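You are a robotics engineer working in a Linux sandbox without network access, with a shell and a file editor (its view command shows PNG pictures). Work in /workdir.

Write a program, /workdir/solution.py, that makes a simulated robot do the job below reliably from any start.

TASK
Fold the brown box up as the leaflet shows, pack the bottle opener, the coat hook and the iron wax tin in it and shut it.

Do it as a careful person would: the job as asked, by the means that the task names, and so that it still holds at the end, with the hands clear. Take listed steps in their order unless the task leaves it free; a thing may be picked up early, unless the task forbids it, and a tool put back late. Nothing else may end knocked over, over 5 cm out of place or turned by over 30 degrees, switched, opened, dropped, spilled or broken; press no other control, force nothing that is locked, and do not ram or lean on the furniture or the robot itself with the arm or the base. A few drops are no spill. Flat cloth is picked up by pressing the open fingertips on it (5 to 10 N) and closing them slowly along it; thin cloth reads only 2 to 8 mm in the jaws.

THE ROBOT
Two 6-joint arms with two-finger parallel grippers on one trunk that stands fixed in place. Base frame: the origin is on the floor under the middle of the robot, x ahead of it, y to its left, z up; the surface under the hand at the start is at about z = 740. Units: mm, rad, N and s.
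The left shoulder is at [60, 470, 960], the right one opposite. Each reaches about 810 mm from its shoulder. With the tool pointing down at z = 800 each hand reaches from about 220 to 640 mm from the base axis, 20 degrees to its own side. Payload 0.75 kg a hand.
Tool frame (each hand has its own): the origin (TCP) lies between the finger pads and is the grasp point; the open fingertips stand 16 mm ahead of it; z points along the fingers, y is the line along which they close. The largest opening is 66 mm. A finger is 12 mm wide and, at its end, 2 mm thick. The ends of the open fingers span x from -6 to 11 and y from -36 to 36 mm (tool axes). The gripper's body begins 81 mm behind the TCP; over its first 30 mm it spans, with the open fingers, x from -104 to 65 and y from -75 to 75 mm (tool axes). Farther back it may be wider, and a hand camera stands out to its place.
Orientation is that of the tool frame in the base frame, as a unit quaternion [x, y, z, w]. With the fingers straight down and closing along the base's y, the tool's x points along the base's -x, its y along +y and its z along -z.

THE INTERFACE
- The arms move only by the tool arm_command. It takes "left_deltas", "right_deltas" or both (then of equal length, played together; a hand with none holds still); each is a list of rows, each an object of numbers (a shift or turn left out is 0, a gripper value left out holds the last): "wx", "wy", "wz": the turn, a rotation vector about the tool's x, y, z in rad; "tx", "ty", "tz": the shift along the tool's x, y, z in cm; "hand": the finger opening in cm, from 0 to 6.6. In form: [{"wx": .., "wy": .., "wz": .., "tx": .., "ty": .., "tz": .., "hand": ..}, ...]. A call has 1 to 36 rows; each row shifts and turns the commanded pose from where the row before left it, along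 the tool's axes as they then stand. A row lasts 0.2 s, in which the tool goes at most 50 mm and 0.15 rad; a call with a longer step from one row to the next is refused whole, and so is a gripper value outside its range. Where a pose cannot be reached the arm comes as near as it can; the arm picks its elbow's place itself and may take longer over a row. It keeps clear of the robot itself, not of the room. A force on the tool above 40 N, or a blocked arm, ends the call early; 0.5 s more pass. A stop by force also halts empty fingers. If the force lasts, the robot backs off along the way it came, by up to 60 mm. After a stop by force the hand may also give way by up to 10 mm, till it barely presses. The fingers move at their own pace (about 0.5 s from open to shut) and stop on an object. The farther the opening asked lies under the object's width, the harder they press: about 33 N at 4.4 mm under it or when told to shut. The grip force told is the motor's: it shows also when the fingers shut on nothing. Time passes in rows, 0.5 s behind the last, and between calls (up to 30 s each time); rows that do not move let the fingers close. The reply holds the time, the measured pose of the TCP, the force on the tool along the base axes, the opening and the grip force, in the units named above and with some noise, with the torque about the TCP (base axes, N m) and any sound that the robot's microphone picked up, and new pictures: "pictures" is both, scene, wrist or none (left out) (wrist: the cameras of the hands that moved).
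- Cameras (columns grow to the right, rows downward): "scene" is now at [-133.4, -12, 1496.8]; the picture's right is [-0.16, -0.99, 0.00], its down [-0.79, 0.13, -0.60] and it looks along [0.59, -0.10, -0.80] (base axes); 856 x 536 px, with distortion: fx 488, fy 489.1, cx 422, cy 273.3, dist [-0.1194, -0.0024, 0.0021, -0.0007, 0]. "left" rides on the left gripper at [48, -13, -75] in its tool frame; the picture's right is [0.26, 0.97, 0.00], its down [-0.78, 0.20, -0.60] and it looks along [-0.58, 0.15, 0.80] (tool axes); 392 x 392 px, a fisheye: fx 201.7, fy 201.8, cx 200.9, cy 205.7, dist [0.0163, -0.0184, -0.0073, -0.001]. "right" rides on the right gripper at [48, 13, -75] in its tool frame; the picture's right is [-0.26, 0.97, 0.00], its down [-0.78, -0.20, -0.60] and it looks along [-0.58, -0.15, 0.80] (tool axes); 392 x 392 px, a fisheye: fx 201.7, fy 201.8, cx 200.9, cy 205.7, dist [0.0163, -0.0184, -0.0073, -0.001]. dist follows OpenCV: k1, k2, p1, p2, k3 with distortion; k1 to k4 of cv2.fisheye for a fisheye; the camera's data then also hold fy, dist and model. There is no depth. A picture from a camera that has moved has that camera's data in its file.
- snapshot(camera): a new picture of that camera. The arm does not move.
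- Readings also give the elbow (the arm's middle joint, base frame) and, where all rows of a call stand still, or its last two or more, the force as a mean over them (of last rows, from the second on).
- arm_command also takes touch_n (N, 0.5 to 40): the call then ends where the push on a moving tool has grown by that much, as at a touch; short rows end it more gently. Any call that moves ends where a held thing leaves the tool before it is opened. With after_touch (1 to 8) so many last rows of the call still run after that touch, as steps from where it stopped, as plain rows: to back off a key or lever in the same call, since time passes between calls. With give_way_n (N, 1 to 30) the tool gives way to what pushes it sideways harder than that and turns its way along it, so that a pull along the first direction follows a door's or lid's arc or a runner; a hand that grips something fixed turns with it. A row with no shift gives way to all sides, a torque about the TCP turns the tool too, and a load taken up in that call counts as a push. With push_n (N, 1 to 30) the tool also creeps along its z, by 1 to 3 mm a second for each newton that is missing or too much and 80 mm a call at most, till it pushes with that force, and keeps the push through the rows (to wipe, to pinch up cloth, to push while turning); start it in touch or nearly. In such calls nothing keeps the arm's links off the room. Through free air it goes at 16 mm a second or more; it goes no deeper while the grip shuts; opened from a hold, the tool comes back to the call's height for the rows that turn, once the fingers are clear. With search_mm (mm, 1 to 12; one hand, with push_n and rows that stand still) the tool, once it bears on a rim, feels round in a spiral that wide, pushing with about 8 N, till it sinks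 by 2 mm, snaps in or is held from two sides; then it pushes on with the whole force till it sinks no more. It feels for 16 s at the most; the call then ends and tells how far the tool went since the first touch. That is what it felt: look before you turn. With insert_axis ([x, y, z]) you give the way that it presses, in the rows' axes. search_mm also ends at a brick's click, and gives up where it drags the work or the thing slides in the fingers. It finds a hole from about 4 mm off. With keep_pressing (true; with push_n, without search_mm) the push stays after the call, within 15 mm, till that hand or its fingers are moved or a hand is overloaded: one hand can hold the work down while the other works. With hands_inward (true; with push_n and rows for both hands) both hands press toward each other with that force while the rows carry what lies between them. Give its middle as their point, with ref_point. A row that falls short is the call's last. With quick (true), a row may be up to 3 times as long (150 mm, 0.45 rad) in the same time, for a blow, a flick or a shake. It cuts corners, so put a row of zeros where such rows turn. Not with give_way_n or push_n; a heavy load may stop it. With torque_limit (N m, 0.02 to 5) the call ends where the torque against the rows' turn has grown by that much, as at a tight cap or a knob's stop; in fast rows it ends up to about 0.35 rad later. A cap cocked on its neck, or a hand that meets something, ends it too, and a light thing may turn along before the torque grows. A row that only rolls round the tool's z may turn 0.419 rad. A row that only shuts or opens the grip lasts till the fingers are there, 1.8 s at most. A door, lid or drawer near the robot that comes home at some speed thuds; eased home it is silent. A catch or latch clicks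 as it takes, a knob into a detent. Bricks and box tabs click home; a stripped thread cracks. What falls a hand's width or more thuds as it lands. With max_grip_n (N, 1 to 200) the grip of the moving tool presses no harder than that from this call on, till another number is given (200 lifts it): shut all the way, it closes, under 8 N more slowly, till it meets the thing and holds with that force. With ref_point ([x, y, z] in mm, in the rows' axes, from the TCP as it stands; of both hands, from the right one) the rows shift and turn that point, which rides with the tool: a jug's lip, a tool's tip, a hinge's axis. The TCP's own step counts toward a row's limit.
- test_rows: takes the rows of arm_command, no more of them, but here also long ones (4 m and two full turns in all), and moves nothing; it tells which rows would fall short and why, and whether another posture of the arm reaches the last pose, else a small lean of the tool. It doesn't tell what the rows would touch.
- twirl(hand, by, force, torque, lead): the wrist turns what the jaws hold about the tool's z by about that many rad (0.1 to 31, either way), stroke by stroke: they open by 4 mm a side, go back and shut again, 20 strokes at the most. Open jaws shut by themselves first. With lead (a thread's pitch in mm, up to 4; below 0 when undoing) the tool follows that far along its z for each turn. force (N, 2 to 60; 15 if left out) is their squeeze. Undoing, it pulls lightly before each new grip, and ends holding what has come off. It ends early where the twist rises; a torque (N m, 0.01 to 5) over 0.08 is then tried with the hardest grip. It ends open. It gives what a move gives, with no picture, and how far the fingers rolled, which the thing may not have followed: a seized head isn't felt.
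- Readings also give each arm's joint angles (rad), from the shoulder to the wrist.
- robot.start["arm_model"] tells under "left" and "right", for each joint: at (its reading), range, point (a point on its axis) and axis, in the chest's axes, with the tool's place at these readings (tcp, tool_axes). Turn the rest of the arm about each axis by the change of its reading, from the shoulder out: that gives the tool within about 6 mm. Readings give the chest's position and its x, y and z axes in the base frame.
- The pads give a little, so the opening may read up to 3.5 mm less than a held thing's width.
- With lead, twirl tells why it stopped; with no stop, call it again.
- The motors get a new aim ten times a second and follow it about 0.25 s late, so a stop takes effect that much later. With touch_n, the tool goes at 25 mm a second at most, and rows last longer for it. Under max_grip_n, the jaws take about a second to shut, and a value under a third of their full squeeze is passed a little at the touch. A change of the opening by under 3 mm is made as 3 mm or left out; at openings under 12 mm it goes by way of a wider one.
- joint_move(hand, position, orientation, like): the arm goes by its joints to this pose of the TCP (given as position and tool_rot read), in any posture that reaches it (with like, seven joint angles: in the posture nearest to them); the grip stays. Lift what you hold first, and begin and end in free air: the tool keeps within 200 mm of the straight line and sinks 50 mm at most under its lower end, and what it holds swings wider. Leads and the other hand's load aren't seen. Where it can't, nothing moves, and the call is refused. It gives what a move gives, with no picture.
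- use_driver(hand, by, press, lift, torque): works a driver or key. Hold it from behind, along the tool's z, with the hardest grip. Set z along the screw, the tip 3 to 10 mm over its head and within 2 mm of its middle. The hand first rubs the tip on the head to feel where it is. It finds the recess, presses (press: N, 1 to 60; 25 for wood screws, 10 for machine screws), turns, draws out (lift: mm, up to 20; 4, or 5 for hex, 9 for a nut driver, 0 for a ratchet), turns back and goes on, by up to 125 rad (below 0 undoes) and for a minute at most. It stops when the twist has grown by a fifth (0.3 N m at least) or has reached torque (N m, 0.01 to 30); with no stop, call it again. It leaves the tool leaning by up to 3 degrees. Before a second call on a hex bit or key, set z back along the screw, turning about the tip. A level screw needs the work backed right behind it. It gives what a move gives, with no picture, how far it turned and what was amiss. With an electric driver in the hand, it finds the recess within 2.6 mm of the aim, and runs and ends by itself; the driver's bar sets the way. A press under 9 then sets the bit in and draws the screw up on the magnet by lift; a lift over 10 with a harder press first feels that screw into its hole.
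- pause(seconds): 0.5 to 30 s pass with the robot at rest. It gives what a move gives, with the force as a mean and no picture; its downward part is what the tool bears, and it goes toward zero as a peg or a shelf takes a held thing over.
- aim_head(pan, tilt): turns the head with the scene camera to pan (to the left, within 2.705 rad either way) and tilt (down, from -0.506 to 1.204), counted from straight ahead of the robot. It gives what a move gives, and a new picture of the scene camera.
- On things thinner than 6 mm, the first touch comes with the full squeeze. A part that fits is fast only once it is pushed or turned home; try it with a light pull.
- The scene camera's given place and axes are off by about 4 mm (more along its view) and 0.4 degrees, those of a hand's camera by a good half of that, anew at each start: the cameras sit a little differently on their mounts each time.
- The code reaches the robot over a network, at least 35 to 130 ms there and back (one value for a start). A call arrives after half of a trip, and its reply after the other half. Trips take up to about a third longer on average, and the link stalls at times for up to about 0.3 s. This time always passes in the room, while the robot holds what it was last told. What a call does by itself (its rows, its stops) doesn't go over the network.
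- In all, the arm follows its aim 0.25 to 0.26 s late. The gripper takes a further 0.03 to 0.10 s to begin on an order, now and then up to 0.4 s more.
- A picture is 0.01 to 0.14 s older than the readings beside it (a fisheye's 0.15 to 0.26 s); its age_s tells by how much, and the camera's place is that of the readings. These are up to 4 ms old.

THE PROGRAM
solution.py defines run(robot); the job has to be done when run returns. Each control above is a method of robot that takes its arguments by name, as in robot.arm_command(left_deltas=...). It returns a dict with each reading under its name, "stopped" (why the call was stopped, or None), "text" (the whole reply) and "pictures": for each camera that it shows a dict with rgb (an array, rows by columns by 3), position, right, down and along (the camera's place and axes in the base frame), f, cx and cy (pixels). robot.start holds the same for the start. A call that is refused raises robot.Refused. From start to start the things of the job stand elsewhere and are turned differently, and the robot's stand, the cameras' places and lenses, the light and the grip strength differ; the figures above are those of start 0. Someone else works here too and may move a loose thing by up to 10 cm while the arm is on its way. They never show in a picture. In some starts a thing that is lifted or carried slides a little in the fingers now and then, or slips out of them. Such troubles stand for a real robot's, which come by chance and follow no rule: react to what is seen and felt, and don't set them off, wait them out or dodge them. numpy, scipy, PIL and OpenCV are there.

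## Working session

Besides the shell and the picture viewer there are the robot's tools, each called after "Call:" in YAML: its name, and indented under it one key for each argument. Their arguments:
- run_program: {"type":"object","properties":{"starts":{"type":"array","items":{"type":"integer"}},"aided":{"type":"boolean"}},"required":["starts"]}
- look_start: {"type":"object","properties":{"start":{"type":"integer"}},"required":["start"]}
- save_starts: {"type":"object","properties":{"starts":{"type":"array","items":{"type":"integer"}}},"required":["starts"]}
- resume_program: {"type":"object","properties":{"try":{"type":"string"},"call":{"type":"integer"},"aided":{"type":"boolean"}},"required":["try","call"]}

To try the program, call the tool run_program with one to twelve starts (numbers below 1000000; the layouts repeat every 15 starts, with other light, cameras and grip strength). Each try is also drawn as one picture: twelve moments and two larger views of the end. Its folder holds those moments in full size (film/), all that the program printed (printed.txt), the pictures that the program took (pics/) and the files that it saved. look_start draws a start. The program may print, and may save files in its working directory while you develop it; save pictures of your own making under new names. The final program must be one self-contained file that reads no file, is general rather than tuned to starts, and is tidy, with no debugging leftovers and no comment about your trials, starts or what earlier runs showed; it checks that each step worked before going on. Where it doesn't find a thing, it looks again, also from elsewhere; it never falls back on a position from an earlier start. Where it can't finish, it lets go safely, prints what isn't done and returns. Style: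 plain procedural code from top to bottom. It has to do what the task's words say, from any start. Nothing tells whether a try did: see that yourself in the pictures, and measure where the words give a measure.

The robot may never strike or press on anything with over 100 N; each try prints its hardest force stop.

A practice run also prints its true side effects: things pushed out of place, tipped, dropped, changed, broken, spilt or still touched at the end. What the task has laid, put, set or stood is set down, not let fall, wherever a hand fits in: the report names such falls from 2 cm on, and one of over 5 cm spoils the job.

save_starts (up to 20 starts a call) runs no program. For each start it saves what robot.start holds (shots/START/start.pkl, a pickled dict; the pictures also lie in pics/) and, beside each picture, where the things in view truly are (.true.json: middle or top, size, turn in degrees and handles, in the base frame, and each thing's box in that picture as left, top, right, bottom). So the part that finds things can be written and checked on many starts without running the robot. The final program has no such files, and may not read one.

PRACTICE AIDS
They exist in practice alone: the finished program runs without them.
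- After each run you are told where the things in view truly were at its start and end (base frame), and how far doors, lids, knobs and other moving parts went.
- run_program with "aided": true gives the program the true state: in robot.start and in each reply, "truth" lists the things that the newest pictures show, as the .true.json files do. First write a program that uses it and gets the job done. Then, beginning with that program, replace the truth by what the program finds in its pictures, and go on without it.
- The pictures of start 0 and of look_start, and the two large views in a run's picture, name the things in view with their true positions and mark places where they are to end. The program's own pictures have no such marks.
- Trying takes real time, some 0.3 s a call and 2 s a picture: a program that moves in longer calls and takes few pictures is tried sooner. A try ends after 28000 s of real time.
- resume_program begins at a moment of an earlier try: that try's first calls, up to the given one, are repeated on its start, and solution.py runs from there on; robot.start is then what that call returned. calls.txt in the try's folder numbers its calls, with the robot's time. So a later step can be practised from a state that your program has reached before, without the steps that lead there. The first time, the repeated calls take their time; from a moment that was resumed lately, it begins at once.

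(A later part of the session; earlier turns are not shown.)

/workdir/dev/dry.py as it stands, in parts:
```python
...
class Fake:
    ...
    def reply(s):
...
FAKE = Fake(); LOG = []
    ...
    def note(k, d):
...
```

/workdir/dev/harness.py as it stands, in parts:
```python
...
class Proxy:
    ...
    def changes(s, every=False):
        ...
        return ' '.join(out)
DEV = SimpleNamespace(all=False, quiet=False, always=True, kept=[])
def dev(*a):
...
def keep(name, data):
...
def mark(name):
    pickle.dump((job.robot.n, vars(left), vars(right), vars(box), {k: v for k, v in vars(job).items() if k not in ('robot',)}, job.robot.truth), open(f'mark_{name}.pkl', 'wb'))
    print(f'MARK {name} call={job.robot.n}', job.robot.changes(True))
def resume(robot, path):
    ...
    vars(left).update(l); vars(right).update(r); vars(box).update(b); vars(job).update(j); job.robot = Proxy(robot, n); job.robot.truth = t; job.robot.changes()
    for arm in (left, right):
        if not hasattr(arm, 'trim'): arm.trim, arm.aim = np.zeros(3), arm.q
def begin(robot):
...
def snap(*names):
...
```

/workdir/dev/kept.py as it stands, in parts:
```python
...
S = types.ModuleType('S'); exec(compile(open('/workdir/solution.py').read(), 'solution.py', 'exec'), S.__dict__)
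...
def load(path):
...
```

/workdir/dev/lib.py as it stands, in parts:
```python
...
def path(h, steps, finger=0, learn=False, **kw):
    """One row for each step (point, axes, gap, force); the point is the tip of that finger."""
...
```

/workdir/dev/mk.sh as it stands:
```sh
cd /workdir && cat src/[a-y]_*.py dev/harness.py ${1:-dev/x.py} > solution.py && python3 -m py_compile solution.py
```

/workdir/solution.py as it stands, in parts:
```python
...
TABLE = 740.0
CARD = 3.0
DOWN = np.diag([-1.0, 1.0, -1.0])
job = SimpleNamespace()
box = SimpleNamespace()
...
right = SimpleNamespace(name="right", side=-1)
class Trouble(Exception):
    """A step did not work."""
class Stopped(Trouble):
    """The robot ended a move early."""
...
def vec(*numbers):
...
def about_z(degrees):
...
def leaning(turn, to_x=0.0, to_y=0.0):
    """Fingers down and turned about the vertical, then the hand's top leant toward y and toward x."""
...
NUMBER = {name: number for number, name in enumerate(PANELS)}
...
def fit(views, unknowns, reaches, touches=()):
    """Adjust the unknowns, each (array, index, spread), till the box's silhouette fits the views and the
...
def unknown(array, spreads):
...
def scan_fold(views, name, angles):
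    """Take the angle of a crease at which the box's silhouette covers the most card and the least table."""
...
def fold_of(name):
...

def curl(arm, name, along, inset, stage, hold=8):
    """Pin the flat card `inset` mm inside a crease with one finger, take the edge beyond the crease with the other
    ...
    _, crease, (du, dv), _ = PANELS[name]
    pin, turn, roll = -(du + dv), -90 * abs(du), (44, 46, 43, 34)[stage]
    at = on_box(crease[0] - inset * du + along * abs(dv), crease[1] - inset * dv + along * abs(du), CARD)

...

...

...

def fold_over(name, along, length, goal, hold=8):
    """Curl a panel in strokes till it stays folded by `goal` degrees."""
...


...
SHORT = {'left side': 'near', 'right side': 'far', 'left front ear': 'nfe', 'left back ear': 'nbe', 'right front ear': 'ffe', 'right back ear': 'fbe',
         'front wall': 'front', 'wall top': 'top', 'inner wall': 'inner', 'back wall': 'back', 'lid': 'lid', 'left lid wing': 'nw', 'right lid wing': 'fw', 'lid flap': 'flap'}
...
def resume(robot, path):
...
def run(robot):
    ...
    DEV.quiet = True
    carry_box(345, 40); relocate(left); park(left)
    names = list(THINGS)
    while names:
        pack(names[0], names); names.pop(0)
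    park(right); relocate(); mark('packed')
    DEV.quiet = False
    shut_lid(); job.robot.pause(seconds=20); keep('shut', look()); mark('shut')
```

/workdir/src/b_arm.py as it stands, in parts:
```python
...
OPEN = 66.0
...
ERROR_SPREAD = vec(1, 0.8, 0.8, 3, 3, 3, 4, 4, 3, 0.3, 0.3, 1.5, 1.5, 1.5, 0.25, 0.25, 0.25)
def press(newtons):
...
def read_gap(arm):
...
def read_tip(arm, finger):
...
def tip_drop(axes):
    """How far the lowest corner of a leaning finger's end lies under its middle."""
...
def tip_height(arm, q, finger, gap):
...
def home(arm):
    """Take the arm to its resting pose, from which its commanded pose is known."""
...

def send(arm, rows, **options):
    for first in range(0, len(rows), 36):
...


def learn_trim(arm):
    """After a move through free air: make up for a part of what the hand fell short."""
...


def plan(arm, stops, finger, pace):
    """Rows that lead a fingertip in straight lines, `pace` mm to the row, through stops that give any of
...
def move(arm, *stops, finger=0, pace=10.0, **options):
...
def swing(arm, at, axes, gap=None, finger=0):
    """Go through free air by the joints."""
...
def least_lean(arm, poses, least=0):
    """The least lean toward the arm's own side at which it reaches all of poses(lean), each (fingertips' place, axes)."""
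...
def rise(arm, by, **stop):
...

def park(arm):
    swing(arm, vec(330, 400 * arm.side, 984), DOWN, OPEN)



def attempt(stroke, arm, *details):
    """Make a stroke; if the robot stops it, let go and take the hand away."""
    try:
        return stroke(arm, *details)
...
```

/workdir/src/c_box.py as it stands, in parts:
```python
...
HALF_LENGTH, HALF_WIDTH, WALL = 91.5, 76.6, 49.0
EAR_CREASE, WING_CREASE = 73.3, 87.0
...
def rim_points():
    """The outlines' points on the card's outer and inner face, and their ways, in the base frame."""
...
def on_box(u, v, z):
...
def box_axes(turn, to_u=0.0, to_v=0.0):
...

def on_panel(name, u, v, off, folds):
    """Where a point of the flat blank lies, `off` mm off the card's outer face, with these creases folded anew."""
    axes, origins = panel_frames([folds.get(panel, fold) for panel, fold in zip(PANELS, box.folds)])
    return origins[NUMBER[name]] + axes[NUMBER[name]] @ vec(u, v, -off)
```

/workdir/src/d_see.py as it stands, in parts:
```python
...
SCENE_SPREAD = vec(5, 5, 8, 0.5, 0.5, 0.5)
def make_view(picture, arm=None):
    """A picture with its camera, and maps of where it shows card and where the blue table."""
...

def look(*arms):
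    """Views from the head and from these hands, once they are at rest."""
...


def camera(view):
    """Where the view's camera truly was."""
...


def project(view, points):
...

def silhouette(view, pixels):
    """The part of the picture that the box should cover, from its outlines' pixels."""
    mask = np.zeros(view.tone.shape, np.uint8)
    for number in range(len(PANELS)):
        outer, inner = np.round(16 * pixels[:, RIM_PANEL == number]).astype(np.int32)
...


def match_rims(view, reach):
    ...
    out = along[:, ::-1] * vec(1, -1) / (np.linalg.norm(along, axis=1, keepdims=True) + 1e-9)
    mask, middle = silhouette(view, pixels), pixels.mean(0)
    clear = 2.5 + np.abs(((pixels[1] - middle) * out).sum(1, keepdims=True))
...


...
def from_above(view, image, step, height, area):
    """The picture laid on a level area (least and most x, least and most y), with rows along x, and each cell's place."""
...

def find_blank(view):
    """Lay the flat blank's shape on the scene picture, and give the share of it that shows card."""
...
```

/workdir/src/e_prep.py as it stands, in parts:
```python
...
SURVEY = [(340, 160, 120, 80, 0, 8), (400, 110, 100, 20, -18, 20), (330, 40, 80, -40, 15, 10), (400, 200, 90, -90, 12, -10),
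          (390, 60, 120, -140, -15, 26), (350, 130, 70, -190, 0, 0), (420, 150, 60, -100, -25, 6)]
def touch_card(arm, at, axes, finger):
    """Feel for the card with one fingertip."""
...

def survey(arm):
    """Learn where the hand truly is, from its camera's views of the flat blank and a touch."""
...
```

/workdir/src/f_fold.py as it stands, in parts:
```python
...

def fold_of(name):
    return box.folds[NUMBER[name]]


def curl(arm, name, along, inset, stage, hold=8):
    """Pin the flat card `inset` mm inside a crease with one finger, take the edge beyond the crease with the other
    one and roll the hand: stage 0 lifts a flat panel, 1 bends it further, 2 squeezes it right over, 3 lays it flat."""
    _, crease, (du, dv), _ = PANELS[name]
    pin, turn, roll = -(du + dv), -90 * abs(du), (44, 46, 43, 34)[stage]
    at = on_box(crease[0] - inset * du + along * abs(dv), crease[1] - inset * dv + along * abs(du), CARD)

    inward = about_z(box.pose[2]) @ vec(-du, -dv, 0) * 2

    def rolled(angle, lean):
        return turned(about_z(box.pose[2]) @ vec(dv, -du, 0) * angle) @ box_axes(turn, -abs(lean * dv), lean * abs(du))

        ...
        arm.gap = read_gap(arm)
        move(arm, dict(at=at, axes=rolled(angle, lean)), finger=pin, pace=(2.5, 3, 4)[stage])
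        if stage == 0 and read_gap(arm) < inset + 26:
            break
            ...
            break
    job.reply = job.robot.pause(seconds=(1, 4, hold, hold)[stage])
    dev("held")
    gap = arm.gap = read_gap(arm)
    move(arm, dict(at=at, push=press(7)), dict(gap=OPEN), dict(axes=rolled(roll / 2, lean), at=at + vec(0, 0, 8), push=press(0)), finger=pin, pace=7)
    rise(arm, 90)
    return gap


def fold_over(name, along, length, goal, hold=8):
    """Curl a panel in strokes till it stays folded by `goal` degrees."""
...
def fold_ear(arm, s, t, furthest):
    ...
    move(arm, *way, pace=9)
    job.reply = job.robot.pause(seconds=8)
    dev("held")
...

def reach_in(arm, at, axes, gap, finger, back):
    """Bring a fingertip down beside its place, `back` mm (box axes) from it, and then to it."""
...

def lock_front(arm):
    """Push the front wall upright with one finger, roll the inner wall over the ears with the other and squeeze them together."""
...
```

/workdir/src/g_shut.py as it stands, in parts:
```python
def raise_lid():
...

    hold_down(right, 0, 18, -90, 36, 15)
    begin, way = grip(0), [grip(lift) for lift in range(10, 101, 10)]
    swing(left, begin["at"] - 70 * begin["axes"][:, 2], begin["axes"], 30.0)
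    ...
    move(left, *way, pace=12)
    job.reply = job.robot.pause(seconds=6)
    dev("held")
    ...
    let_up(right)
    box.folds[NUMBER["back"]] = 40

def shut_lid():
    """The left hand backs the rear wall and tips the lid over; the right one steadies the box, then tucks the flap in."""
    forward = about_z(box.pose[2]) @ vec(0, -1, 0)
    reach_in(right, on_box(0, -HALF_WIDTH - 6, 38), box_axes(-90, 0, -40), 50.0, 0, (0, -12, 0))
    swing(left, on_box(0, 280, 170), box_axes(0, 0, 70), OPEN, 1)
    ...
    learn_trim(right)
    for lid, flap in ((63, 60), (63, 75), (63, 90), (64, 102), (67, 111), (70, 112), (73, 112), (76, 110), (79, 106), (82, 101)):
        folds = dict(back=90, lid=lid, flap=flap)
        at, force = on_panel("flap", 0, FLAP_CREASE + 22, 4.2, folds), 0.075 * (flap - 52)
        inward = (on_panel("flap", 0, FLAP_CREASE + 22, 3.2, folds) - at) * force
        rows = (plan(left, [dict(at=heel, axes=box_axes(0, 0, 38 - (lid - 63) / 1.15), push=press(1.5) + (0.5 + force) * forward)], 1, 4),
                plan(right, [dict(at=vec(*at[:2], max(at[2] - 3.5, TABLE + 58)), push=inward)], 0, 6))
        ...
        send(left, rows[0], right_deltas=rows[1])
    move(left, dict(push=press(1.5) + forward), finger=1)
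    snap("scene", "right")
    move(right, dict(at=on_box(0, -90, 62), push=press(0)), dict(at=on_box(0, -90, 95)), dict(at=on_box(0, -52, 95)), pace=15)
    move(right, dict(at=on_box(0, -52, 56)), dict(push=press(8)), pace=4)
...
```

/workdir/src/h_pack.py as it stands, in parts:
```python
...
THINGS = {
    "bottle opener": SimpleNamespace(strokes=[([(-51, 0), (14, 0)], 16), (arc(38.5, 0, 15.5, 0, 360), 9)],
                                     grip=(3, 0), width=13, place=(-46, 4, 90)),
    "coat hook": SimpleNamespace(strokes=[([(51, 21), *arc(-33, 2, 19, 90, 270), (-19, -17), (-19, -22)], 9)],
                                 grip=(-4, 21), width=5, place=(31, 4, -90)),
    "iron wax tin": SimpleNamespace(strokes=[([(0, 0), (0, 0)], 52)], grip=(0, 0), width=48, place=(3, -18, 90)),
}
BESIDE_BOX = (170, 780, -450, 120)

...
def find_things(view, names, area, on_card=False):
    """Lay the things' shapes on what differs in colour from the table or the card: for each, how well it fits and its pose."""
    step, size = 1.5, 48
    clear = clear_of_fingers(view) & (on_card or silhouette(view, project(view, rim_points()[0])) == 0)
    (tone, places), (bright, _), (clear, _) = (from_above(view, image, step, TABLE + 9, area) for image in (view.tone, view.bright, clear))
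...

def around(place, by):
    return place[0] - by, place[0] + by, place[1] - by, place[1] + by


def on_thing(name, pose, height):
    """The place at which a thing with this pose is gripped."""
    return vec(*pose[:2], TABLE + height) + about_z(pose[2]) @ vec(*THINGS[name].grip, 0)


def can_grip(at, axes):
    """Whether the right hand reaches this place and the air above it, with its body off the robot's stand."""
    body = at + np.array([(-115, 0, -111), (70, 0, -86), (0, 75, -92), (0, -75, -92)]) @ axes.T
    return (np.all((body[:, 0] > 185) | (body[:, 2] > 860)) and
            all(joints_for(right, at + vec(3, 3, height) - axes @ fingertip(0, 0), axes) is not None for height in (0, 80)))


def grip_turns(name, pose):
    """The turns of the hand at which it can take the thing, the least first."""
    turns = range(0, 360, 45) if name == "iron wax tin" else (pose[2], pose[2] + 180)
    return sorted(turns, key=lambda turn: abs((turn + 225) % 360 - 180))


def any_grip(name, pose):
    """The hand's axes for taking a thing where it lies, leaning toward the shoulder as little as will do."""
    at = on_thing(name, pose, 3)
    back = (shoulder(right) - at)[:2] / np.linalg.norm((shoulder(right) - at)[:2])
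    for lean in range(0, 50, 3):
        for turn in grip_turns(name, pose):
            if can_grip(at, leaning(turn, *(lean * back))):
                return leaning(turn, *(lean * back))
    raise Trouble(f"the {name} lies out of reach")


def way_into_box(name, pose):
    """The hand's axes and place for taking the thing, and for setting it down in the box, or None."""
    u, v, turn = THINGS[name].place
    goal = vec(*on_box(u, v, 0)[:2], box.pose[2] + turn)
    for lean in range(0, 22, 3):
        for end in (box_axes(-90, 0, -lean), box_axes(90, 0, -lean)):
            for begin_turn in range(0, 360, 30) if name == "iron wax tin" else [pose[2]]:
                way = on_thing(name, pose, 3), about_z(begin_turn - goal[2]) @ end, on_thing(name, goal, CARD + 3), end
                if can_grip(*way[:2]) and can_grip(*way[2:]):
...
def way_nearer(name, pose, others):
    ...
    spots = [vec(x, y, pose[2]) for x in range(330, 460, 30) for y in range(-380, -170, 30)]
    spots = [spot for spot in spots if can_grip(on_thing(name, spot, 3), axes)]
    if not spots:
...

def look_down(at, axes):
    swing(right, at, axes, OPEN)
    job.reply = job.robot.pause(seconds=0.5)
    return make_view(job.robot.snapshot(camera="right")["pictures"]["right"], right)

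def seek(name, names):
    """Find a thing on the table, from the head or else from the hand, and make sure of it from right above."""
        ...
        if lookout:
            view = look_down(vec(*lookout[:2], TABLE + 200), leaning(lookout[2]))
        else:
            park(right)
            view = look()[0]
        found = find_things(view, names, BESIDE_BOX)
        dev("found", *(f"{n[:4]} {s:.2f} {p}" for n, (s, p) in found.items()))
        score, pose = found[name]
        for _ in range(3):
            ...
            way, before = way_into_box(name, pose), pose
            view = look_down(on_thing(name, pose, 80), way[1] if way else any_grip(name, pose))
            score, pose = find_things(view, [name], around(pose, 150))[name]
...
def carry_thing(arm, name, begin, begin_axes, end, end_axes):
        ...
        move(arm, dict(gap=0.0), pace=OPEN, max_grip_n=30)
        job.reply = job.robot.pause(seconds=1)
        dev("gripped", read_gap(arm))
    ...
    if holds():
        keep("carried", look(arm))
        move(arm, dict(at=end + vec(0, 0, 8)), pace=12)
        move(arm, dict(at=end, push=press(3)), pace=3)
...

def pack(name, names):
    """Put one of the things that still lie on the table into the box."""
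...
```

```bash
cd /workdir && cut -c1-170 runs/048_start0/printed.txt; sed -n '/^def run/,$p' runs/020_start0/solution.py
```

```text
 428r [-0 -92 33] e[-0 1 0] F2 g65.5/0 inner=11.6 nfe=66.4
 429r [-0 -89 44] e[0 3 2] F-3 g65.8/1 front=33.8 nfe=69.4 near=78.5 ffe=65.8 far=75.6
 430r [0 -83 52] e[0 0 -2] F-6 g65.8/2 front=40.9 nfe=71.4 near=76.2 ffe=68.2 far=72.9
 431r [-0 -76 58] e[0 -1 -2] F-4 g66.1/2 front=50.8 nfe=74.5 near=73.6 ffe=73.7 top=75.3
 432r [0 -67 62] e[1 -1 -0] F3 g66.1/1 front=65.1 nfe=81.4 ffe=81.8 top=67.5
 433r [0 -58 65] e[1 -1 0] F3 g65.8/2 front=78.2 inner=10.6 nfe=94.7 ffe=95.2 top=61.3
 434r [0 -61 59] e[2 -3 -2] F2 g52.6/0 nfe=92.4 ffe=92.8 top=59.5
 435r [0 -61 50] e[3 0 2] F3 g44.5/2 front=82.7 inner=12.7 nfe=100.9 near=79.2 ffe=100.7 far=79.3 top=67.1
 436r [0 -61 38] e[2 -0 -1] F5 g44.2/1 front=80.5 inner=15.6 nfe=88.9 near=89.2 ffe=88.9 far=89.2 top=89.2
 437r [0 -61 29] e[3 1 3] F8 g44.2/1 front=81.2 inner=22.8 near=89.9 far=89.9 top=88.2
 438 stop [0.5, 2.3, 4.0] [366.4, 146.2, 761.2] [372.4, 29.7, 779.6]
 438r [-0 -62 21] e[2 4 2] F1 g38.9/2 front=86.2 inner=41.8 top=86.8 stopped in row 3 (right hand): the held thing left the tool; the commanded pose is now the measured o
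 441r [-0 -62 21] e[2 4 2] F4 g38.6/1 box=367,101,0/0/0 top=88.3
 442r [0 -62 12] e[-2 3 -1] F4 g35.8/1 front=88.4 inner=48.2 top=97.5
 443r [0 -62 3] e[-6 6 -2] F4 g35.0/8 inner=49.2
 444r [0 -67 4] e[-6 5 -1] F-6 g26.0/7 inner=61.4
 445r [0 -67 4] e[-6 5 -1] F-6 g24.6/29 box=367,100,1/0/0 inner=64.5 top=95.3
 446r [0 -67 5] e[-6 2 -2] F-4 g16.2/32 box=367,101,0/0/0 inner=95.3 top=75.2
 447r [-0 -71 5] e[-6 4 -2] F-4 g13.2/22 front=89.5 inner=105.9 top=70.0
 448r [-0 -73 5] e[-6 7 -2] F-6 g16.2/31 box=366,100,0/0/0 inner=103.1 top=69.1
 449r [-0 -71 6] e[-6 6 -2] F-5 g19.0/33 box=366,99,1/0/0 inner=102.1 top=66.5
 450r [0 -70 5] e[-7 1 -2] F3 g15.4/29 box=365,98,0/0/0 inner=97.9 top=73.7
 451r [-0 -71 3] e[-6 3 -1] F4 g14.8/28 box=366,98,0/0/0 inner=99.2 top=73.0
 452r [0 -72 4] e[-6 1 -1] F-1 g10.4/13 inner=108.7 top=69.6
 453r [0 -74 4] e[-6 5 -2] F-5 g12.9/33 inner=106.4
 454r [0 -73 3] e[-6 1 -1] F5 g10.9/34 box=365,97,0/0/0
 455r [0 -74 4] e[-6 2 -1] F-1 g8.7/33 box=366,98,0/0/0 inner=109.5 top=70.6
 457r [0 -74 4] e[-1 -1 -1] F-3 g26.9/0 inner=97.3 top=81.8 heard: click, click
MARK front call=463 box=366,98,0/0/0 front=89.5 inner=97.3 nbe=67.4 nfe=89.6 near=89.8 fbe=66.4 ffe=89.6 far=89.8 top=81.8
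def run(robot):
    begin(robot)
    home(left); home(right)
    job.reply = job.robot.aim_head(pan=0.05, tilt=0.98)
    dev('blank', find_blank(look()[0]), box.pose)
    survey(left); relocate(); survey(right); relocate()
    mark('surveyed')
    x, y, t = box.pose
    slide_box(left, [vec(x - 5, y + 30, t), vec(380, 110, 0)])
    park(left); relocate()
    mark('placed')
    fold_side('far', 1); relocate(left, folds=['far'])
    mark('far')
    fold_side('near', -1); relocate(left, folds=['far', 'near'])
    mark('near')
```

```bash
cd /workdir && cat > /tmp/t.py <<'EOF'
import sys,glob,pickle; sys.path.insert(0,'dev')
from kept import *
LONG={v:k for k,v in S.SHORT.items()}
N={'nfe':'near front ear','ffe':'far front ear','nbe':'near back ear','fbe':'far back ear','nw':'near wing','fw':'far wing'}
def tr(t): 
    f=np.zeros(len(S.PANELS))
    for k,l in LONG.items():
        if 'brown box '+l in t: f[S.NUMBER[N.get(k,k)]]=t['brown box '+l]['now']
    return f
def test(path,names,zero=()):
    (views,pose,folds),t=load(path); S.box.pose=np.array(pose); true=tr(t); S.box.folds=true.copy()
    for n in (*names,*zero): S.box.folds[S.NUMBER[n]]=0
    for n in names: S.scan_fold(views,n,np.arange(0,121,4))
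    a=[S.fold_of(n) for n in names]
    c=S.fit(views,S.unknown(S.box.pose,(5,5,3))+[(S.box.folds,S.NUMBER[n],8) for n in (*names,*zero)],(5,4,3,2))
    print(path[5:],c,a,' '.join(f'{n}:{S.fold_of(n):.0f}({true[S.NUMBER[n]]:.0f})' for n in (*names,*zero)))
if __name__=='__main__':
    ears=[N[k] for k in('nfe','ffe','nbe','fbe')]
    for p in ('045_start0/0238','045_start0/0290'): test(f'runs/{p}_seen.pkl',ears)
    test('runs/058_start0/0502_seen.pkl',ears[2:]); test('runs/058_start0/0476_seen.pkl',ears[2:])
    for p in ('0290','0310','0325','0340','0356','0372','0393'): test(f'runs/045_start0/{p}_seen.pkl',['top'],['inner'])
    for p in ('0413','0422'): test(f'runs/045_start0/{p}_seen.pkl',['front'])
    test('runs/058_start0/0467_seen.pkl',['front'])
EOF
python3 /tmp/t.py
cat > /tmp/t2.py <<'EOF'
import sys; sys.path.insert(0,'dev')
from dry import *
src=open('solution.py').read()
S.resume(FAKE,'/workdir/runs/045_start0/mark_ears.pkl'); S.job.robot=FAKE
for n in ('near back ear','far back ear'): S.box.folds[S.NUMBER[n]]=90
import inspect,re
i=src.index('def curl'); j=src.index('def fold_over')
for roll in (44,50,54,58):
    exec(compile(src[i:j].replace('(44, 46, 43, 34)',f'({roll},)*4').replace('*4[stage]','[0]'),'solution.py','exec'),S.__dict__)
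    for pose in ((365,160,0),(380,200,-9)):
        print('roll',roll,pose); S.box.pose=S.vec(*pose)
        try: S.curl(S.left,'inner',5,24,1)
        except S.Trouble as e: print(e)
EOF
python3 /tmp/t2.py
```

```text
045_start0/0238_seen.pkl 238 [np.float64(24.0), np.float64(0.0), np.float64(0.0), np.float64(0.0)] near front ear:22(-7) far front ear:-6(-7) near back ear:-7(-7) far back ear:-1(-7)
045_start0/0290_seen.pkl 282 [np.float64(84.0), np.float64(76.0), np.float64(52.0), np.float64(68.0)] near front ear:83(66) far front ear:76(65) near back ear:53(68) far back ear:67(67)
058_start0/0502_seen.pkl 461 [np.float64(92.0), np.float64(92.0)] near back ear:92(91) far back ear:91(89)
058_start0/0476_seen.pkl 345 [np.float64(8.0), np.float64(68.0)] near back ear:2(67) far back ear:67(66)
045_start0/0290_seen.pkl 283 [np.float64(0.0)] top:-0(-0) inner:0(0)
045_start0/0310_seen.pkl 295 [np.float64(12.0)] top:13(11) inner:1(1)
045_start0/0325_seen.pkl 290 [np.float64(24.0)] top:24(20) inner:1(4)
045_start0/0340_seen.pkl 294 [np.float64(32.0)] top:30(23) inner:0(6)
045_start0/0356_seen.pkl 290 [np.float64(36.0)] top:35(27) inner:3(9)
045_start0/0372_seen.pkl 297 [np.float64(40.0)] top:38(28) inner:3(12)
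045_start0/0393_seen.pkl 357 [np.float64(88.0)] top:85(78) inner:4(12)
045_start0/0413_seen.pkl 350 [np.float64(24.0)] front:24(24)
045_start0/0422_seen.pkl 355 [np.float64(24.0)] front:21(18)
058_start0/0467_seen.pkl 439 [np.float64(92.0)] front:91(90)
roll 44 (365, 160, 0)
roll 44 (380, 200, -9)
roll 50 (365, 160, 0)
roll 50 (380, 200, -9)
roll 54 (365, 160, 0)
roll 54 (380, 200, -9)
roll 58 (365, 160, 0)
left curl:38 rail~table=16
left curl:49 rail~table=16
roll 58 (380, 200, -9)
left curl:38 rail~table=16
left curl:49 rail~table=16
```

```bash
cd /workdir && cp -r src /workdir/dev/src_ctx6 && python3 - <<'EOF'
import re
# ---------------- arms
s=open('src/b_arm.py').read()
i=s.index('def send('); j=s.index('def learn_trim')
s=s[:i]+'''def note(reply):
    job.reply = reply
    job.clicks += reply["text"].count("click")


def wait(seconds):
    note(job.robot.pause(seconds=seconds))


def send(arm, rows, **options):
    for first in range(0, len(rows), 36):
        note(job.robot.arm_command(**{arm.name + "_deltas": rows[first:first + 36]}, **options))
        if "left the tool" in (job.reply["stopped"] or "") and len(rows) - first <= 36:
            # Something slid out from between the fingers. That cut the call short and reset both arms' commands.
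            for each in (left, right):
                note(job.robot.joint_move(hand=each.name, position=each.command[0].tolist(),
                                          orientation=Rotation.from_matrix(each.command[1]).as_quat().tolist()))
            note(job.robot.arm_command(**{arm.name + "_deltas": [dict(hand=float(arm.gap) / 10), {}]}))
        if job.reply["stopped"] or "measured one" in job.reply["text"] or "out of reach" in job.reply["text"]:
            raise Stopped(f"the {arm.name} arm was stopped on its way")


def send_both(left_rows, right_rows):
    count = max(len(left_rows), len(right_rows))
    send(left, (left_rows + [{}] * count)[:count], right_deltas=(right_rows + [{}] * count)[:count])


'''+s[j:]
i=s.index('\n\ndef attempt')
s=s[:i]+'''
def withdraw():
    """Let go of everything, draw both hands back and take them to their resting poses."""
    for arm in (right, left):
        height = job.reply[arm.name + "_position"][2] - TABLE
        back = [dict(tz=-2.5)] * int(np.clip((170 - height) / 25, 0, 5))
        note(job.robot.arm_command(**{arm.name + "_deltas": [dict(hand=min(read_gap(arm) + 24, OPEN) / 10), {}, {}] + back}))
    for arm in (right, left):
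        home(arm)
'''
s=s.replace('def plan(arm, stops, finger, pace):','def plan(arm, stops, finger=0, pace=10.0):')
open('src/b_arm.py','w').write(s)

# ---------------- box
s=open('src/c_box.py').read()
s=s.replace('\n\n\n\ndef on_panel','\n\n\ndef on_panel')
s+='''

def fold_of(name):
    return box.folds[NUMBER[name]]


def set_folds(folds):
    for name, fold in folds.items():
        box.folds[NUMBER[name]] = fold


def box_is_at(x, y, slack):
    return np.linalg.norm(box.pose[:2] - (x, y)) < slack and abs(box.pose[2]) < slack / 3.5

'''
open('src/c_box.py','w').write(s)

# ---------------- seeing
s=open('src/d_see.py').read()
i=s.index('def look('); j=s.index('def camera')
s=s[:i]+'''def snapshot(arm=None):
    name = arm.name if arm else "scene"
    return make_view(job.robot.snapshot(camera=name)["pictures"][name], arm)


def look_from(arm, at, axes):
    swing(arm, at, axes, OPEN)
    wait(0.5)
    return snapshot(arm)


'''+s[j:]
s=s.replace('''def silhouette(view, pixels):
    """The part of the picture that the box should cover, from its outlines' pixels."""
    mask = np.zeros(view.tone.shape, np.uint8)
''','''def silhouette(view):
    """The part of the picture that the box should cover."""
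    mask, pixels = np.zeros(view.tone.shape, np.uint8), project(view, rim_points()[0])
''').replace('silhouette(view, pixels), pixels.mean(0)','silhouette(view), pixels.mean(0)')
i=s.index('def find_blank')
s=s[:i]+'''def around(place, by):
    return place[0] - by, place[0] + by, place[1] - by, place[1] + by


def search_box(view):
    """Try the box's silhouette, turned every way, all over the table in the head's picture."""
    step, size, guess = 4.0, 81, box.pose[:2].copy()
    likeness, places = from_above(view, view.card.astype(np.float32) - view.table, step, TABLE, (60, 820, -560, 700))
    likeness = cv2.copyMakeBorder(likeness, size, size - 1, size, size - 1, cv2.BORDER_CONSTANT)
    matches = []
    for turn in range(-75, 76, 3):
        box.pose[:] = *guess, turn
        shape = from_above(view, silhouette(view), step, TABLE, around(guess - 0.01, step * size - 0.1))[0]
        margin = cv2.dilate(shape, np.ones((9, 9), np.uint8)) - shape
        score = cv2.matchTemplate(likeness, shape - margin, cv2.TM_CCORR) / (shape.sum() + margin.sum())
        matches.append((score.max(), *places[np.unravel_index(score.argmax(), score.shape)][:2], turn))
    box.pose[:] = max(matches)[1:]


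def scan_fold(views, name):
    """Take the angle of a crease at which the box's silhouette covers the most card and the least table."""
    scores = []
    for angle in range(0, 121, 4):
        set_folds({name: angle})
        masks = [silhouette(view) > 0 for view in views]
        scores.append(sum(view.card[mask].sum() - view.table[mask].sum() for view, mask in zip(views, masks)))
    set_folds({name: 4 * np.argmax(scores)})


def locate(*arms, folds=()):
    """Measure anew, from the head and these hands, where the box stands and how far the named creases are folded."""
    wait(0.5)
    views, before = [snapshot()] + [snapshot(arm) for arm in arms], box.folds.copy()
    for most_table in (0.05, 0.15):
        count = fit(views, unknown(box.pose, (10, 10, 5)), (14, 9, 6, 4, 3, 2))
        if folds:
            for name in folds:
                scan_fold(views, name)
            count = fit(views, unknown(box.pose, (5, 5, 3)) + [(box.folds, NUMBER[name], 5) for name in folds], (5, 4, 3, 2))
        mask = silhouette(views[0]) > 0
        dev("seen", count, f"{views[0].table[mask].mean():.3f} {views[0].card[mask].mean():.2f}", box.pose, *(f"{name}:{fold_of(name):.1f}" for name in folds))
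        keep("seen", (views, box.pose, box.folds))
        if views[0].table[mask].mean() < most_table and views[0].card[mask].mean() > 0.25:
            return views
        box.folds[:] = before
        search_box(views[0])
    raise Trouble("the box is not to be seen")

'''
open('src/d_see.py','w').write(s)

# ---------------- getting ready
s=open('src/e_prep.py').read()
s=s[:s.index('def survey')]+'''def check_unmoved():
    before = box.pose.copy()
    locate()
    if np.abs(box.pose - before).max() > 8:
        raise Trouble("the blank has been moved")


def survey(arm):
    """Learn where the hand truly is, from its camera's views of the flat blank and a touch."""
    arm.error[:] = 0
    views = locate()
    for x, y, height, turn, to_x, to_y in SURVEY:
        at = vec(x, y if arm is left else 90 - 0.7 * y, TABLE + height)
        pose = lambda lean: [(at, leaning(turn * arm.side, to_x, lean))]
        views.append(look_from(arm, *pose(least_lean(arm, pose, to_y))[0]))
    rise(arm, 40)
    check_unmoved()
    unknowns = unknown(arm.error, ERROR_SPREAD)
    if arm is left:
        unknowns += unknown(box.pose, (10, 10, 3)) + unknown(job.scene_error, SCENE_SPREAD)
    fit(views, unknowns, (30, 30, 22, 15, 10, 6, 4, 3, 2))
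    at = on_box(-50, 50 * arm.side, CARD)
    pose = lambda lean: [(at, box_axes(-90 * arm.side, 8, lean))]
    touch = touch_card(arm, *pose(least_lean(arm, pose))[0], arm.side)
    park(arm)
    dev("touch", f"{tip_height(*touch):.1f}")
    count = fit(views, unknowns, (4, 3, 2, 2), [touch])
    dev("survey", f"{tip_height(*touch):.1f}", arm.error, box.pose, count)
    keep("survey_" + arm.name, (views, touch))
    check_unmoved()
    if count < 400:
        raise Trouble(f"the {arm.name} hand's pictures do not fit the blank")


def hold_down(arm, u, v, turn, least, force=18, height=CARD, poses=()):
    """Press the fingertips on card that lies level. Gives their places for these further poses of the box."""
    way = [vec(x, y, TABLE) + about_z(yaw) @ vec(u, v, height) for x, y, yaw in (box.pose, *poses)]
    axes = leaning(turn, 0, least_lean(arm, lambda lean: [(at, leaning(turn, 0, lean)) for at in way], least))
    way = [at + vec(0, 0, tip_drop(axes)) for at in way]
    swing(arm, way[0] + vec(0, 0, 90), axes, 4.0)
    move(arm, dict(at=way[0] + vec(0, 0, 12)), pace=20)
    learn_trim(arm)
    move(arm, dict(at=way[0]), dict(push=press(force)), pace=4)
    return way


def let_up(arm):
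    move(arm, dict(at=read_tip(arm, 0) + vec(0, 0, 4), push=press(0)))
    rise(arm, 90)


def drag_blank(x, y):
    """Press both hands on the flat blank, and slide it till it lies square at this place."""
    for _ in range(4):
        locate()
        if box_is_at(x, y, 14):
            return
        poses = np.linspace(box.pose, (x, y, 0), 35)[1:]
        ways = hold_down(left, 0, 150, 90, 0, 10, poses=poses), hold_down(right, 0, -150, -90, 10, 10, poses=poses)
        send_both(*(plan(arm, [dict(at=at, push=press(10) + 3 * (at - before) / np.linalg.norm(at - before))
                               for before, at in zip(way, way[1:])], pace=40) for arm, way in zip((left, right), ways)))
        box.pose[:] = x, y, 0
        let_up(right)
        park(right)
        let_up(left)
    raise Trouble("the blank does not slide to its place")


def carry_box(x, y, slack=10):
    """Take the box by its near side, and slide it till it stands square at this place."""
    def grip(fold):
        return dict(at=on_panel("near", -HALF_LENGTH - 26, 0, -CARD / 2, dict(near=fold)), axes=box_axes(-90))

    for _ in range(4):
        if box_is_at(x, y, slack):
            return
        park(right)
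        begin = grip(fold_of("near"))
        swing(left, begin["at"] + vec(0, 0, 75), begin["axes"], 30.0)
        move(left, begin, pace=20)
        learn_trim(left)
        move(left, dict(gap=0.0), max_grip_n=15)
        box.pose[:] = x, y, 0
        move(left, grip(90), pace=12)
        move(left, dict(gap=24.0))
        rise(left, 75)
        locate(left)
    raise Trouble("the box does not slide to its place")

'''
open('src/e_prep.py','w').write(s)

s=open('src/b_arm.py').read()
s=s.replace('''def park(arm):
    swing(arm, vec(330, 400 * arm.side, 984), DOWN, OPEN)
''','''def park(arm):
    at = vec(330, 400 * arm.side, 984)
    if np.linalg.norm(read_tip(arm, 0) - at) > 40:
        swing(arm, at, DOWN, OPEN)
''')
open('src/b_arm.py','w').write(s)

# ---------------- folding
s=open('src/f_fold.py').read()
s=s.replace('''def fold_of(name):
    return box.folds[NUMBER[name]]


''','')
s=s.replace('''(44, 46, 43, 34)[stage]
    at =''','''(44, 46, 43, 34)[stage] + 10 * (name == "top")
    at =''').replace('''CARD)

    inward =''','''CARD)
    inward =''')
s=s.replace('''    job.reply = job.robot.pause(seconds=(1, 4, hold, hold)[stage])
    dev("held")
    gap = arm.gap''','''    wait((1, 4, 8, 1.5)[stage])
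    dev("held")
    arm.gap''').replace('''    rise(arm, 90)
    return gap
''','''    rise(arm, 90)
''').replace('inset, stage, hold=8)','inset, stage)')
s=s.replace('''        move(arm, dict(at=at, axes=rolled(angle, lean)), finger=pin, pace=(2.5, 3, 4)[stage])
''','''        move(arm, dict(at=at, axes=rolled(angle, lean), push=press(17 - angle / 15) + inward), finger=pin, pace=(2.5, 3, 4)[stage])
''')
i=s.index('def fold_over'); j=s.index('def reach_in')
s=s[:i]+'''def fold_over(name, along, length, goal, place=None):
    """With the box at this place, curl a panel in strokes till it stays folded by `goal` degrees."""
    for _ in range(9):
        locate(left, folds=[name])
        fold = fold_of(name)
        if fold >= goal:
            return
        if place:
            carry_box(*place, 28 if fold > 4 else 12)
        stage = int(fold > 5) + int(fold > 24 and goal > 50) + int(fold > 62 and goal > 85)
        inset = min(60 - length * np.cos(np.radians(max(fold - 6, 0))), 22 if stage else 12)
        curl(left, name, along, length + 6 if stage == 3 else inset, stage)
    raise Trouble(f"the {name} panel does not stay folded")


def fold_ear(s, t, furthest):
    """Take an ear between the fingers, turn it in far beyond square and let it set."""
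    side = "far" if s > 0 else "near"
    name = f"{side} {'back' if t > 0 else 'front'} ear"
    tilt, rest = max(fold_of(side), 87), 0.63 * (furthest - 14)
    if fold_of(name) >= rest:
        return

    def pose(angle, tilt, lean):
        at = on_panel(name, s * (HALF_LENGTH + 30), t * (EAR_CREASE + 42), -CARD / 2, {name: angle, side: tilt})
        return at, box_axes(s * t * (angle - 90), 0, lean)

    def reached(angle, tilt):
        return dict(zip(("at", "axes"), pose(angle, tilt, least_lean(left, lambda lean: [pose(angle, tilt, lean)]))))

    begin = reached(fold_of(name), fold_of(side))
    way = [reached(angle, tilt) for angle in np.linspace(fold_of(name), furthest, 11)]
    swing(left, begin["at"] - 60 * begin["axes"][:, 2], begin["axes"], 30.0)
    move(left, begin, pace=20)
    learn_trim(left)
    move(left, dict(gap=7.0), max_grip_n=10)
    move(left, *way, pace=9)
    move(left, dict(gap=0.0))
    wait(7)
    dev("ear", read_gap(left))
    caught = read_gap(left) > 1.2
    move(left, dict(gap=7.0))
    move(left, *(reached(angle, tilt) for angle in np.linspace(furthest, rest, 6)[1:]), pace=9)
    move(left, dict(gap=20.0))
    rise(left, 60)
    if not caught:
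        raise Trouble(f"the {name} was missed")
    set_folds({name: rest})


'''+s[j:]
i=s.index('def lock_front')
s=s[:i]+'''def roll_front():
    """Push the front wall upright with one finger, roll the inner wall over the ears with the other and squeeze them together."""
    lean = least_lean(right, lambda lean: [(on_box(0, 12 - HALF_WIDTH, 15), box_axes(0, lean, 0))])
    angles = np.linspace(np.clip(fold_of("front") - 8, 12, 70), 86, 6)
    pushes = [on_panel("front", 0, -HALF_WIDTH - 40, 0, dict(front=angle)) for angle in angles]
    reach_in(right, pushes[0], box_axes(0, 0, -45), OPEN, -1, (0, -34, 0))
    for at, angle in zip(pushes[1:], angles[1:]):
        move(right, dict(at=at, push=-2.2 * box_axes(0, 0, angle)[:, 2]), finger=-1, pace=5)
    # The inner finger's way round the inner crease, as (v, height), the height of the outer one and the press.
    for v, height, outer, force in ((-42, 78, 41, 0), (-42, 62, 39, 1), (-42, 50, 26, 4), (-43, 41, 18, 5), (-45, 30, 12, 5),
                                    (-45, 17, 7, 5), (-45, 4, 2, 5), (-54, 4, 3, 3)):
        span = vec(v + HALF_WIDTH + 2.5, height - outer)
        roll = np.degrees(np.arctan2(span[1], span[0]))
        move(right, dict(at=on_box(0, -HALF_WIDTH - 2.5, outer), axes=box_axes(0, lean * (1 - roll / 45), -roll), gap=np.linalg.norm(span),
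                         push=press(force) + about_z(box.pose[2]) @ vec(0, 1.5, 0) * (force > 0)), finger=-1, pace=4, max_grip_n=20)
    move(right, dict(gap=4), max_grip_n=40)
    # Rocking the hand walks the tabs over the floor to their slots.
    for roll in (7, 12, 0) * 5:
        right.gap = read_gap(right)
        move(right, dict(at=on_box(0, -HALF_WIDTH - 2.5, 3), axes=box_axes(0, lean, -roll), push=press(2)), finger=-1, pace=4)
        if read_gap(right) < 9.5:
            break
    wait(2)
    dev("held")
    right.gap = read_gap(right)
    move(right, dict(gap=min(right.gap + 18, OPEN)))
    rise(right, 80)


def fold_sides():
    if fold_of("near") < 5:
        drag_blank(392, 190)
    fold_over("near", 10, 48.5, 74)
    fold_over("far", 10, 48.5, 74, (365, 215))


def fold_ears():
    locate(left, folds=["near", "far"])
    carry_box(372, 115)
    for s in (1, -1):
        hold_down(right, -45 * s, -168, -90, 30)
        fold_ear(s, -1, 118)
        fold_ear(s, 1, 118)
        let_up(right)
    park(right)


def crease_front():
    fold_over("top", 5, 52, 78, (365, 170))
    fold_over("front", 5, 51, 14, (365, 170))


def lock_front():
    locate(left, folds=["front"])
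    carry_box(368, 100)
    hold_down(left, 0, 42, 90, 30)
    job.clicks = 0
    DEV.quiet, DEV.all = False, True
    roll_front()
    DEV.quiet, DEV.all = True, False
    park(right)
    let_up(left)
    if not job.clicks:
        raise Trouble("the front wall's tabs did not click home")
    set_folds({"front": 90, "top": 83, "inner": 97, "near": 89, "far": 89, "near front ear": 90, "far front ear": 90})

'''
open('src/f_fold.py','w').write(s)

# ---------------- lid
s=open('src/g_shut.py').read()
s='''
def set_back_ears():
    """The rear wall can only rise past ears that stay square by themselves."""
    locate(left)
    carry_box(365, 95)
    park(left)
    hold_down(right, 0, -73, -90, 40, 12, 52)
    fold_ear(1, 1, 162)
    fold_ear(-1, 1, 162)
    let_up(right)
    park(right)


def crease_lid():
    # The flap is only half folded: its spring is what keeps the lid shut.
    fold_over("flap", 0, 39.2, 30, (385, 70))
    fold_over("near wing", 212, 39.8, 89, (385, 70))
    fold_over("far wing", 212, 39.8, 89, (367, 55))

'''+s
s=s.replace('''    hold_down(right, 0, 18, -90, 36, 15)
''','''    locate(left)
    carry_box(365, 90)
    park(left)
    hold_down(right, 0, 18, -90, 36, 15)
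''').replace('job.reply = job.robot.pause(seconds=6)','wait(6)').replace('job.reply = job.robot.pause(seconds=8)','wait(8)')
s=s.replace('''    box.folds[NUMBER["back"]] = 40''','''    park(right)
    set_folds(dict(back=40))
    locate(folds=["back"])
    if fold_of("back") < 25:
        raise Trouble("the rear wall does not stay up")''')
s=s.replace('''    forward = about_z''','''    locate(folds=["back", "lid"])
    carry_box(*PACKING_PLACE)
    park(left)
    forward = about_z''')
s=s.replace('(67, 111), (70, 112), (73, 112), (76, 110), (79, 106), (82, 101)','(67, 107), (70, 108), (73, 108), (76, 107), (79, 104), (82, 100)').replace('0.075 * (flap - 52)','0.062 * (flap - 50)')
i=s.index('        rows = (plan(left'); j=s.index('    move(left, dict(push=press(1.5) + forward)')
s=s[:i]+'''        send_both(plan(left, [dict(at=heel, axes=box_axes(0, 0, 38 - (lid - 63) / 1.15), push=press(1.5) + (0.5 + force) * forward)], 1, 4),
                  plan(right, [dict(at=vec(*at[:2], max(at[2] - 3.5, TABLE + 58)), push=inward)], 0, 6))
'''+s[j:]
s=s.replace('    snap("scene", "right")\n','')
s=s.rstrip()+'''
    set_folds(dict(back=88, lid=93, flap=86))
    wait(5)
    locate(folds=["lid"])
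    if fold_of("lid") < 84:
        set_folds(dict(back=48, lid=52, flap=55))
        raise Trouble("the lid does not stay shut")

'''
s=s.replace("    reach_in(right, on_box(0, -HALF_WIDTH - 6, 38)","    DEV.quiet = False\n    reach_in(right, on_box(0, -HALF_WIDTH - 6, 38)")
open('src/g_shut.py','w').write(s)

# ---------------- packing
s=open('src/h_pack.py').read()
s=s.replace('silhouette(view, project(view, rim_points()[0]))','silhouette(view)')
s=s.replace('''def around(place, by):
    return place[0] - by, place[0] + by, place[1] - by, place[1] + by


''','')
s=s.replace('BESIDE_BOX = (170, 780, -450, 120)','BESIDE_BOX, PACKING_PLACE = (170, 780, -460, 120), (345, 40)')
s=s.replace('''def on_thing(name, pose, height):
    """The place at which a thing with this pose is gripped."""
    return vec(*pose[:2], TABLE + height) + about_z(pose[2]) @ vec(*THINGS[name].grip, 0)
''','''def off_box(place):
    """How far a place lies outside the box's walls."""
    return np.max(np.abs(about_z(box.pose[2])[:2, :2].T @ (place[:2] - box.pose[:2])) - (HALF_LENGTH, HALF_WIDTH))


def on_thing(name, pose, height=3):
    """The place at which a thing with this pose is gripped."""
    return vec(*pose[:2], TABLE + height + CARD * (off_box(pose) < 0)) + about_z(pose[2]) @ vec(*THINGS[name].grip, 0)


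def pose_in_box(name):
    u, v, turn = THINGS[name].place
    return vec(*on_box(u, v, 0)[:2], box.pose[2] + turn)
''')
s=s.replace('''    u, v, turn = THINGS[name].place
    goal = vec(*on_box(u, v, 0)[:2], box.pose[2] + turn)
    for lean''','''    goal = pose_in_box(name)
    for lean''').replace('on_thing(name, goal, CARD + 3)','on_thing(name, goal)').replace(', pose, 3)',', pose)').replace(', spot, 3)',', spot)')
i=s.index('def look_down'); j=s.index('def seek')
s=s[:i]+s[j:]
s=s.replace('look_down(vec(','look_from(right, vec(').replace('look_down(on_thing','look_from(right, on_thing').replace('view = look()[0]','view = locate()[0]')
s=s.replace('job.reply = job.robot.pause(seconds=1)','wait(1)').replace('job.reply = job.robot.pause(seconds=0.5)','wait(0.5)')
s=s.replace('''        keep("carried", look(arm))\n''','')
i=s.index('def pack(')
s=s[:i]+'''def pack(name):
    """Put one of the things that still lie on the table into the box, and see that it lies in its place there."""
    pose, regrips = None, 0
    for _ in range(8):
        if pose is None:
            pose, others = seek(name, job.unpacked)
        crowded = 0 < off_box(on_thing(name, pose)) < 48
        carry_box(*(PACKING_PLACE + vec(0, 70) * crowded), 18)
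        park(left)
        way = None if crowded else way_into_box(name, pose)
        set_down, pose = carry_thing(right, name, *(way or way_nearer(name, pose, others))), None
        if way:
            view = look_from(right, way[2] + vec(0, 0, 80), way[3])
            score, found = find_things(view, [name] + [other for other in THINGS if other not in job.unpacked], around(box.pose, 85), True)[name]
            dev("inside", f"{score:.2f}", found, pose_in_box(name))
            keep("packed", view)
            miss = (found - pose_in_box(name) + 180) % 360 - 180
            astray = score > 0.66 and (np.linalg.norm(miss[:2]) > 12 or abs(miss[2]) > 15 and name != "iron wax tin")
            if (set_down and not astray) or (score > 0.66 and regrips > 1):
                return
            if score > 0.66:
                pose, regrips = found, regrips + 1
    raise Trouble(f"the {name} is not packed")


def pack_things():
    while job.unpacked:
        locate()
        pack(job.unpacked[0])
        job.unpacked.pop(0)
    park(right)

'''
open('src/h_pack.py','w').write(s)

open('src/i_run.py','w').write('''
# ---------------------------------------------------------------- the job

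def get_ready():
    for arm in (left, right):
        home(arm)
    note(job.robot.aim_head(pan=0.05, tilt=0.98))
    search_box(snapshot())


STEPS = [("finding the blank", get_ready), ("gauging the left hand", lambda: survey(left)), ("gauging the right hand", lambda: survey(right)),
         ("folding the sides", fold_sides), ("folding the ears", fold_ears), ("creasing the front wall", crease_front),
         ("locking the front wall", lock_front), ("setting the rear ears", set_back_ears), ("folding the flap and wings", crease_lid),
         ("raising the rear wall", raise_lid), ("packing the things", pack_things), ("shutting the lid", shut_lid)]


def work(first):
    for number, (what, step) in list(enumerate(STEPS))[first:]:
        if what == DEV.stop: return
        for _ in range(4):
            try:
                step()
                break
            except (Trouble, job.robot.Refused) as trouble:
                print(f"Trouble in {what}: {trouble}")
                dev("where", [f'{f.name}:{f.lineno}' for f in traceback.extract_tb(trouble.__traceback__)][1:])
                withdraw()
        else:
            print("Not done:", ", ".join(what for what, _ in STEPS[number:]))
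            return
        mark(str(number + 1))
    print("The box is folded, packed and shut.")

''')
s=open('dev/harness.py').read()
s=s.replace("always=True, kept=[])","always=True, kept=[], stop=None)")
s=s.replace("    for arm in (left, right):\n        if not hasattr(arm, 'trim')","    vars(job).setdefault('clicks', 0); vars(job).setdefault('unpacked', list(THINGS)); DEV.quiet = True\n    for arm in (left, right):\n        if not hasattr(arm, 'trim')")
s=s.replace("    for arm in (left, right):\n        arm.error = np","    job.clicks, job.unpacked, box.pose, DEV.quiet = 0, list(THINGS), vec(420, 80, 0), True\n    for arm in (left, right):\n        arm.error = np")
s=s.replace("print(f'MARK {name} call={job.robot.n}', job.robot.changes(True))","print(f'MARK {name} call={job.robot.n} t={job.reply[\"time\"]:.0f}', job.robot.changes(name in ('7', '10', '12')))")
open('dev/harness.py','w').write(s)
EOF
cat > dev/x.py <<'EOF'
def run(robot):
    begin(robot)
    work(0)
EOF
sh dev/mk.sh; python3 -m pyflakes solution.py 2>/dev/null | head; grep -n "relocate\|look(\|attempt(\|job.robot.pause" solution.py; cat src/g_shut.py | sed -n '20,200p'
```

```text
220:    note(job.robot.pause(seconds=seconds))


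def raise_lid():
    """Take the lid by its flap and lift it till the back wall stands."""
    def grip(lift):
        folds = dict(back=0.72 * lift, lid=0.28 * lift, flap=min(max(fold_of("flap"), 55), 138 - lift))
        return dict(at=on_panel("flap", 0, FLAP_CREASE + 18, -CARD / 2, folds), push=vec(0, 0, lift / 50),
                    axes=box_axes(0, 0, 90 - lift - folds["flap"]) @ about_y(-12))

    locate(left)
    carry_box(365, 90)
    park(left)
    hold_down(right, 0, 18, -90, 36, 15)
    begin, way = grip(0), [grip(lift) for lift in range(10, 101, 10)]
    swing(left, begin["at"] - 70 * begin["axes"][:, 2], begin["axes"], 30.0)
    move(left, begin, pace=20)
    learn_trim(left)
    move(left, dict(gap=0.0), max_grip_n=15)
    move(left, *way, pace=12)
    wait(6)
    dev("held")
    move(left, *way[:3:-1], pace=12)
    move(left, dict(gap=30.0, push=press(0)))
    rise(left, 70)
    park(left)
    let_up(right)
    park(right)
    set_folds(dict(back=40))
    locate(folds=["back"])
    if fold_of("back") < 25:
        raise Trouble("the rear wall does not stay up")


def shut_lid():
    """The left hand backs the rear wall and tips the lid over; the right one steadies the box, then tucks the flap in."""
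    locate(folds=["back", "lid"])
    carry_box(*PACKING_PLACE)
    park(left)
    forward = about_z(box.pose[2]) @ vec(0, -1, 0)
    DEV.quiet = False
    reach_in(right, on_box(0, -HALF_WIDTH - 6, 38), box_axes(-90, 0, -40), 50.0, 0, (0, -12, 0))
    swing(left, on_box(0, 280, 170), box_axes(0, 0, 70), OPEN, 1)
    move(left, dict(at=on_box(0, 270, 35)), dict(at=on_box(0, 220, 35)), finger=1, pace=25)
    learn_trim(left)
    heel = on_box(0, HALF_WIDTH + 2, 35)
    for v in (160, 120, 100):
        move(left, dict(at=on_box(0, v, 35)), finger=1, pace=8)
    move(left, dict(at=heel, push=2.5 * forward), finger=1, pace=8)
    for roll in (62, 54, 46, 38):
        move(left, dict(at=heel, axes=box_axes(0, 0, roll), push=1.5 * forward + press(1.5)), finger=1, pace=4)
    move(left, dict(push=press(1.5)), finger=1)
    move(right, dict(at=on_box(0, -118, 41)), dict(at=on_box(0, -118, 125)), dict(at=on_box(0, -85, 128)), pace=15)
    learn_trim(right)
    for lid, flap in ((63, 60), (63, 75), (63, 90), (64, 102), (67, 107), (70, 108), (73, 108), (76, 107), (79, 104), (82, 100)):
        folds = dict(back=90, lid=lid, flap=flap)
        at, force = on_panel("flap", 0, FLAP_CREASE + 22, 4.2, folds), 0.062 * (flap - 50)
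        inward = (on_panel("flap", 0, FLAP_CREASE + 22, 3.2, folds) - at) * force
        send_both(plan(left, [dict(at=heel, axes=box_axes(0, 0, 38 - (lid - 63) / 1.15), push=press(1.5) + (0.5 + force) * forward)], 1, 4),
                  plan(right, [dict(at=vec(*at[:2], max(at[2] - 3.5, TABLE + 58)), push=inward)], 0, 6))
    move(left, dict(push=press(1.5) + forward), finger=1)
    move(right, dict(at=on_box(0, -90, 62), push=press(0)), dict(at=on_box(0, -90, 95)), dict(at=on_box(0, -52, 95)), pace=15)
    move(right, dict(at=on_box(0, -52, 56)), dict(push=press(8)), pace=4)
    move(left, dict(at=heel + vec(0, 0, 8) - 10 * forward, push=press(0)), finger=1)
    rise(left, 90)
    park(left)
    wait(8)
    let_up(right)
    park(right)
    set_folds(dict(back=88, lid=93, flap=86))
    wait(5)
    locate(folds=["lid"])
    if fold_of("lid") < 84:
        set_folds(dict(back=48, lid=52, flap=55))
        raise Trouble("the lid does not stay shut")
```

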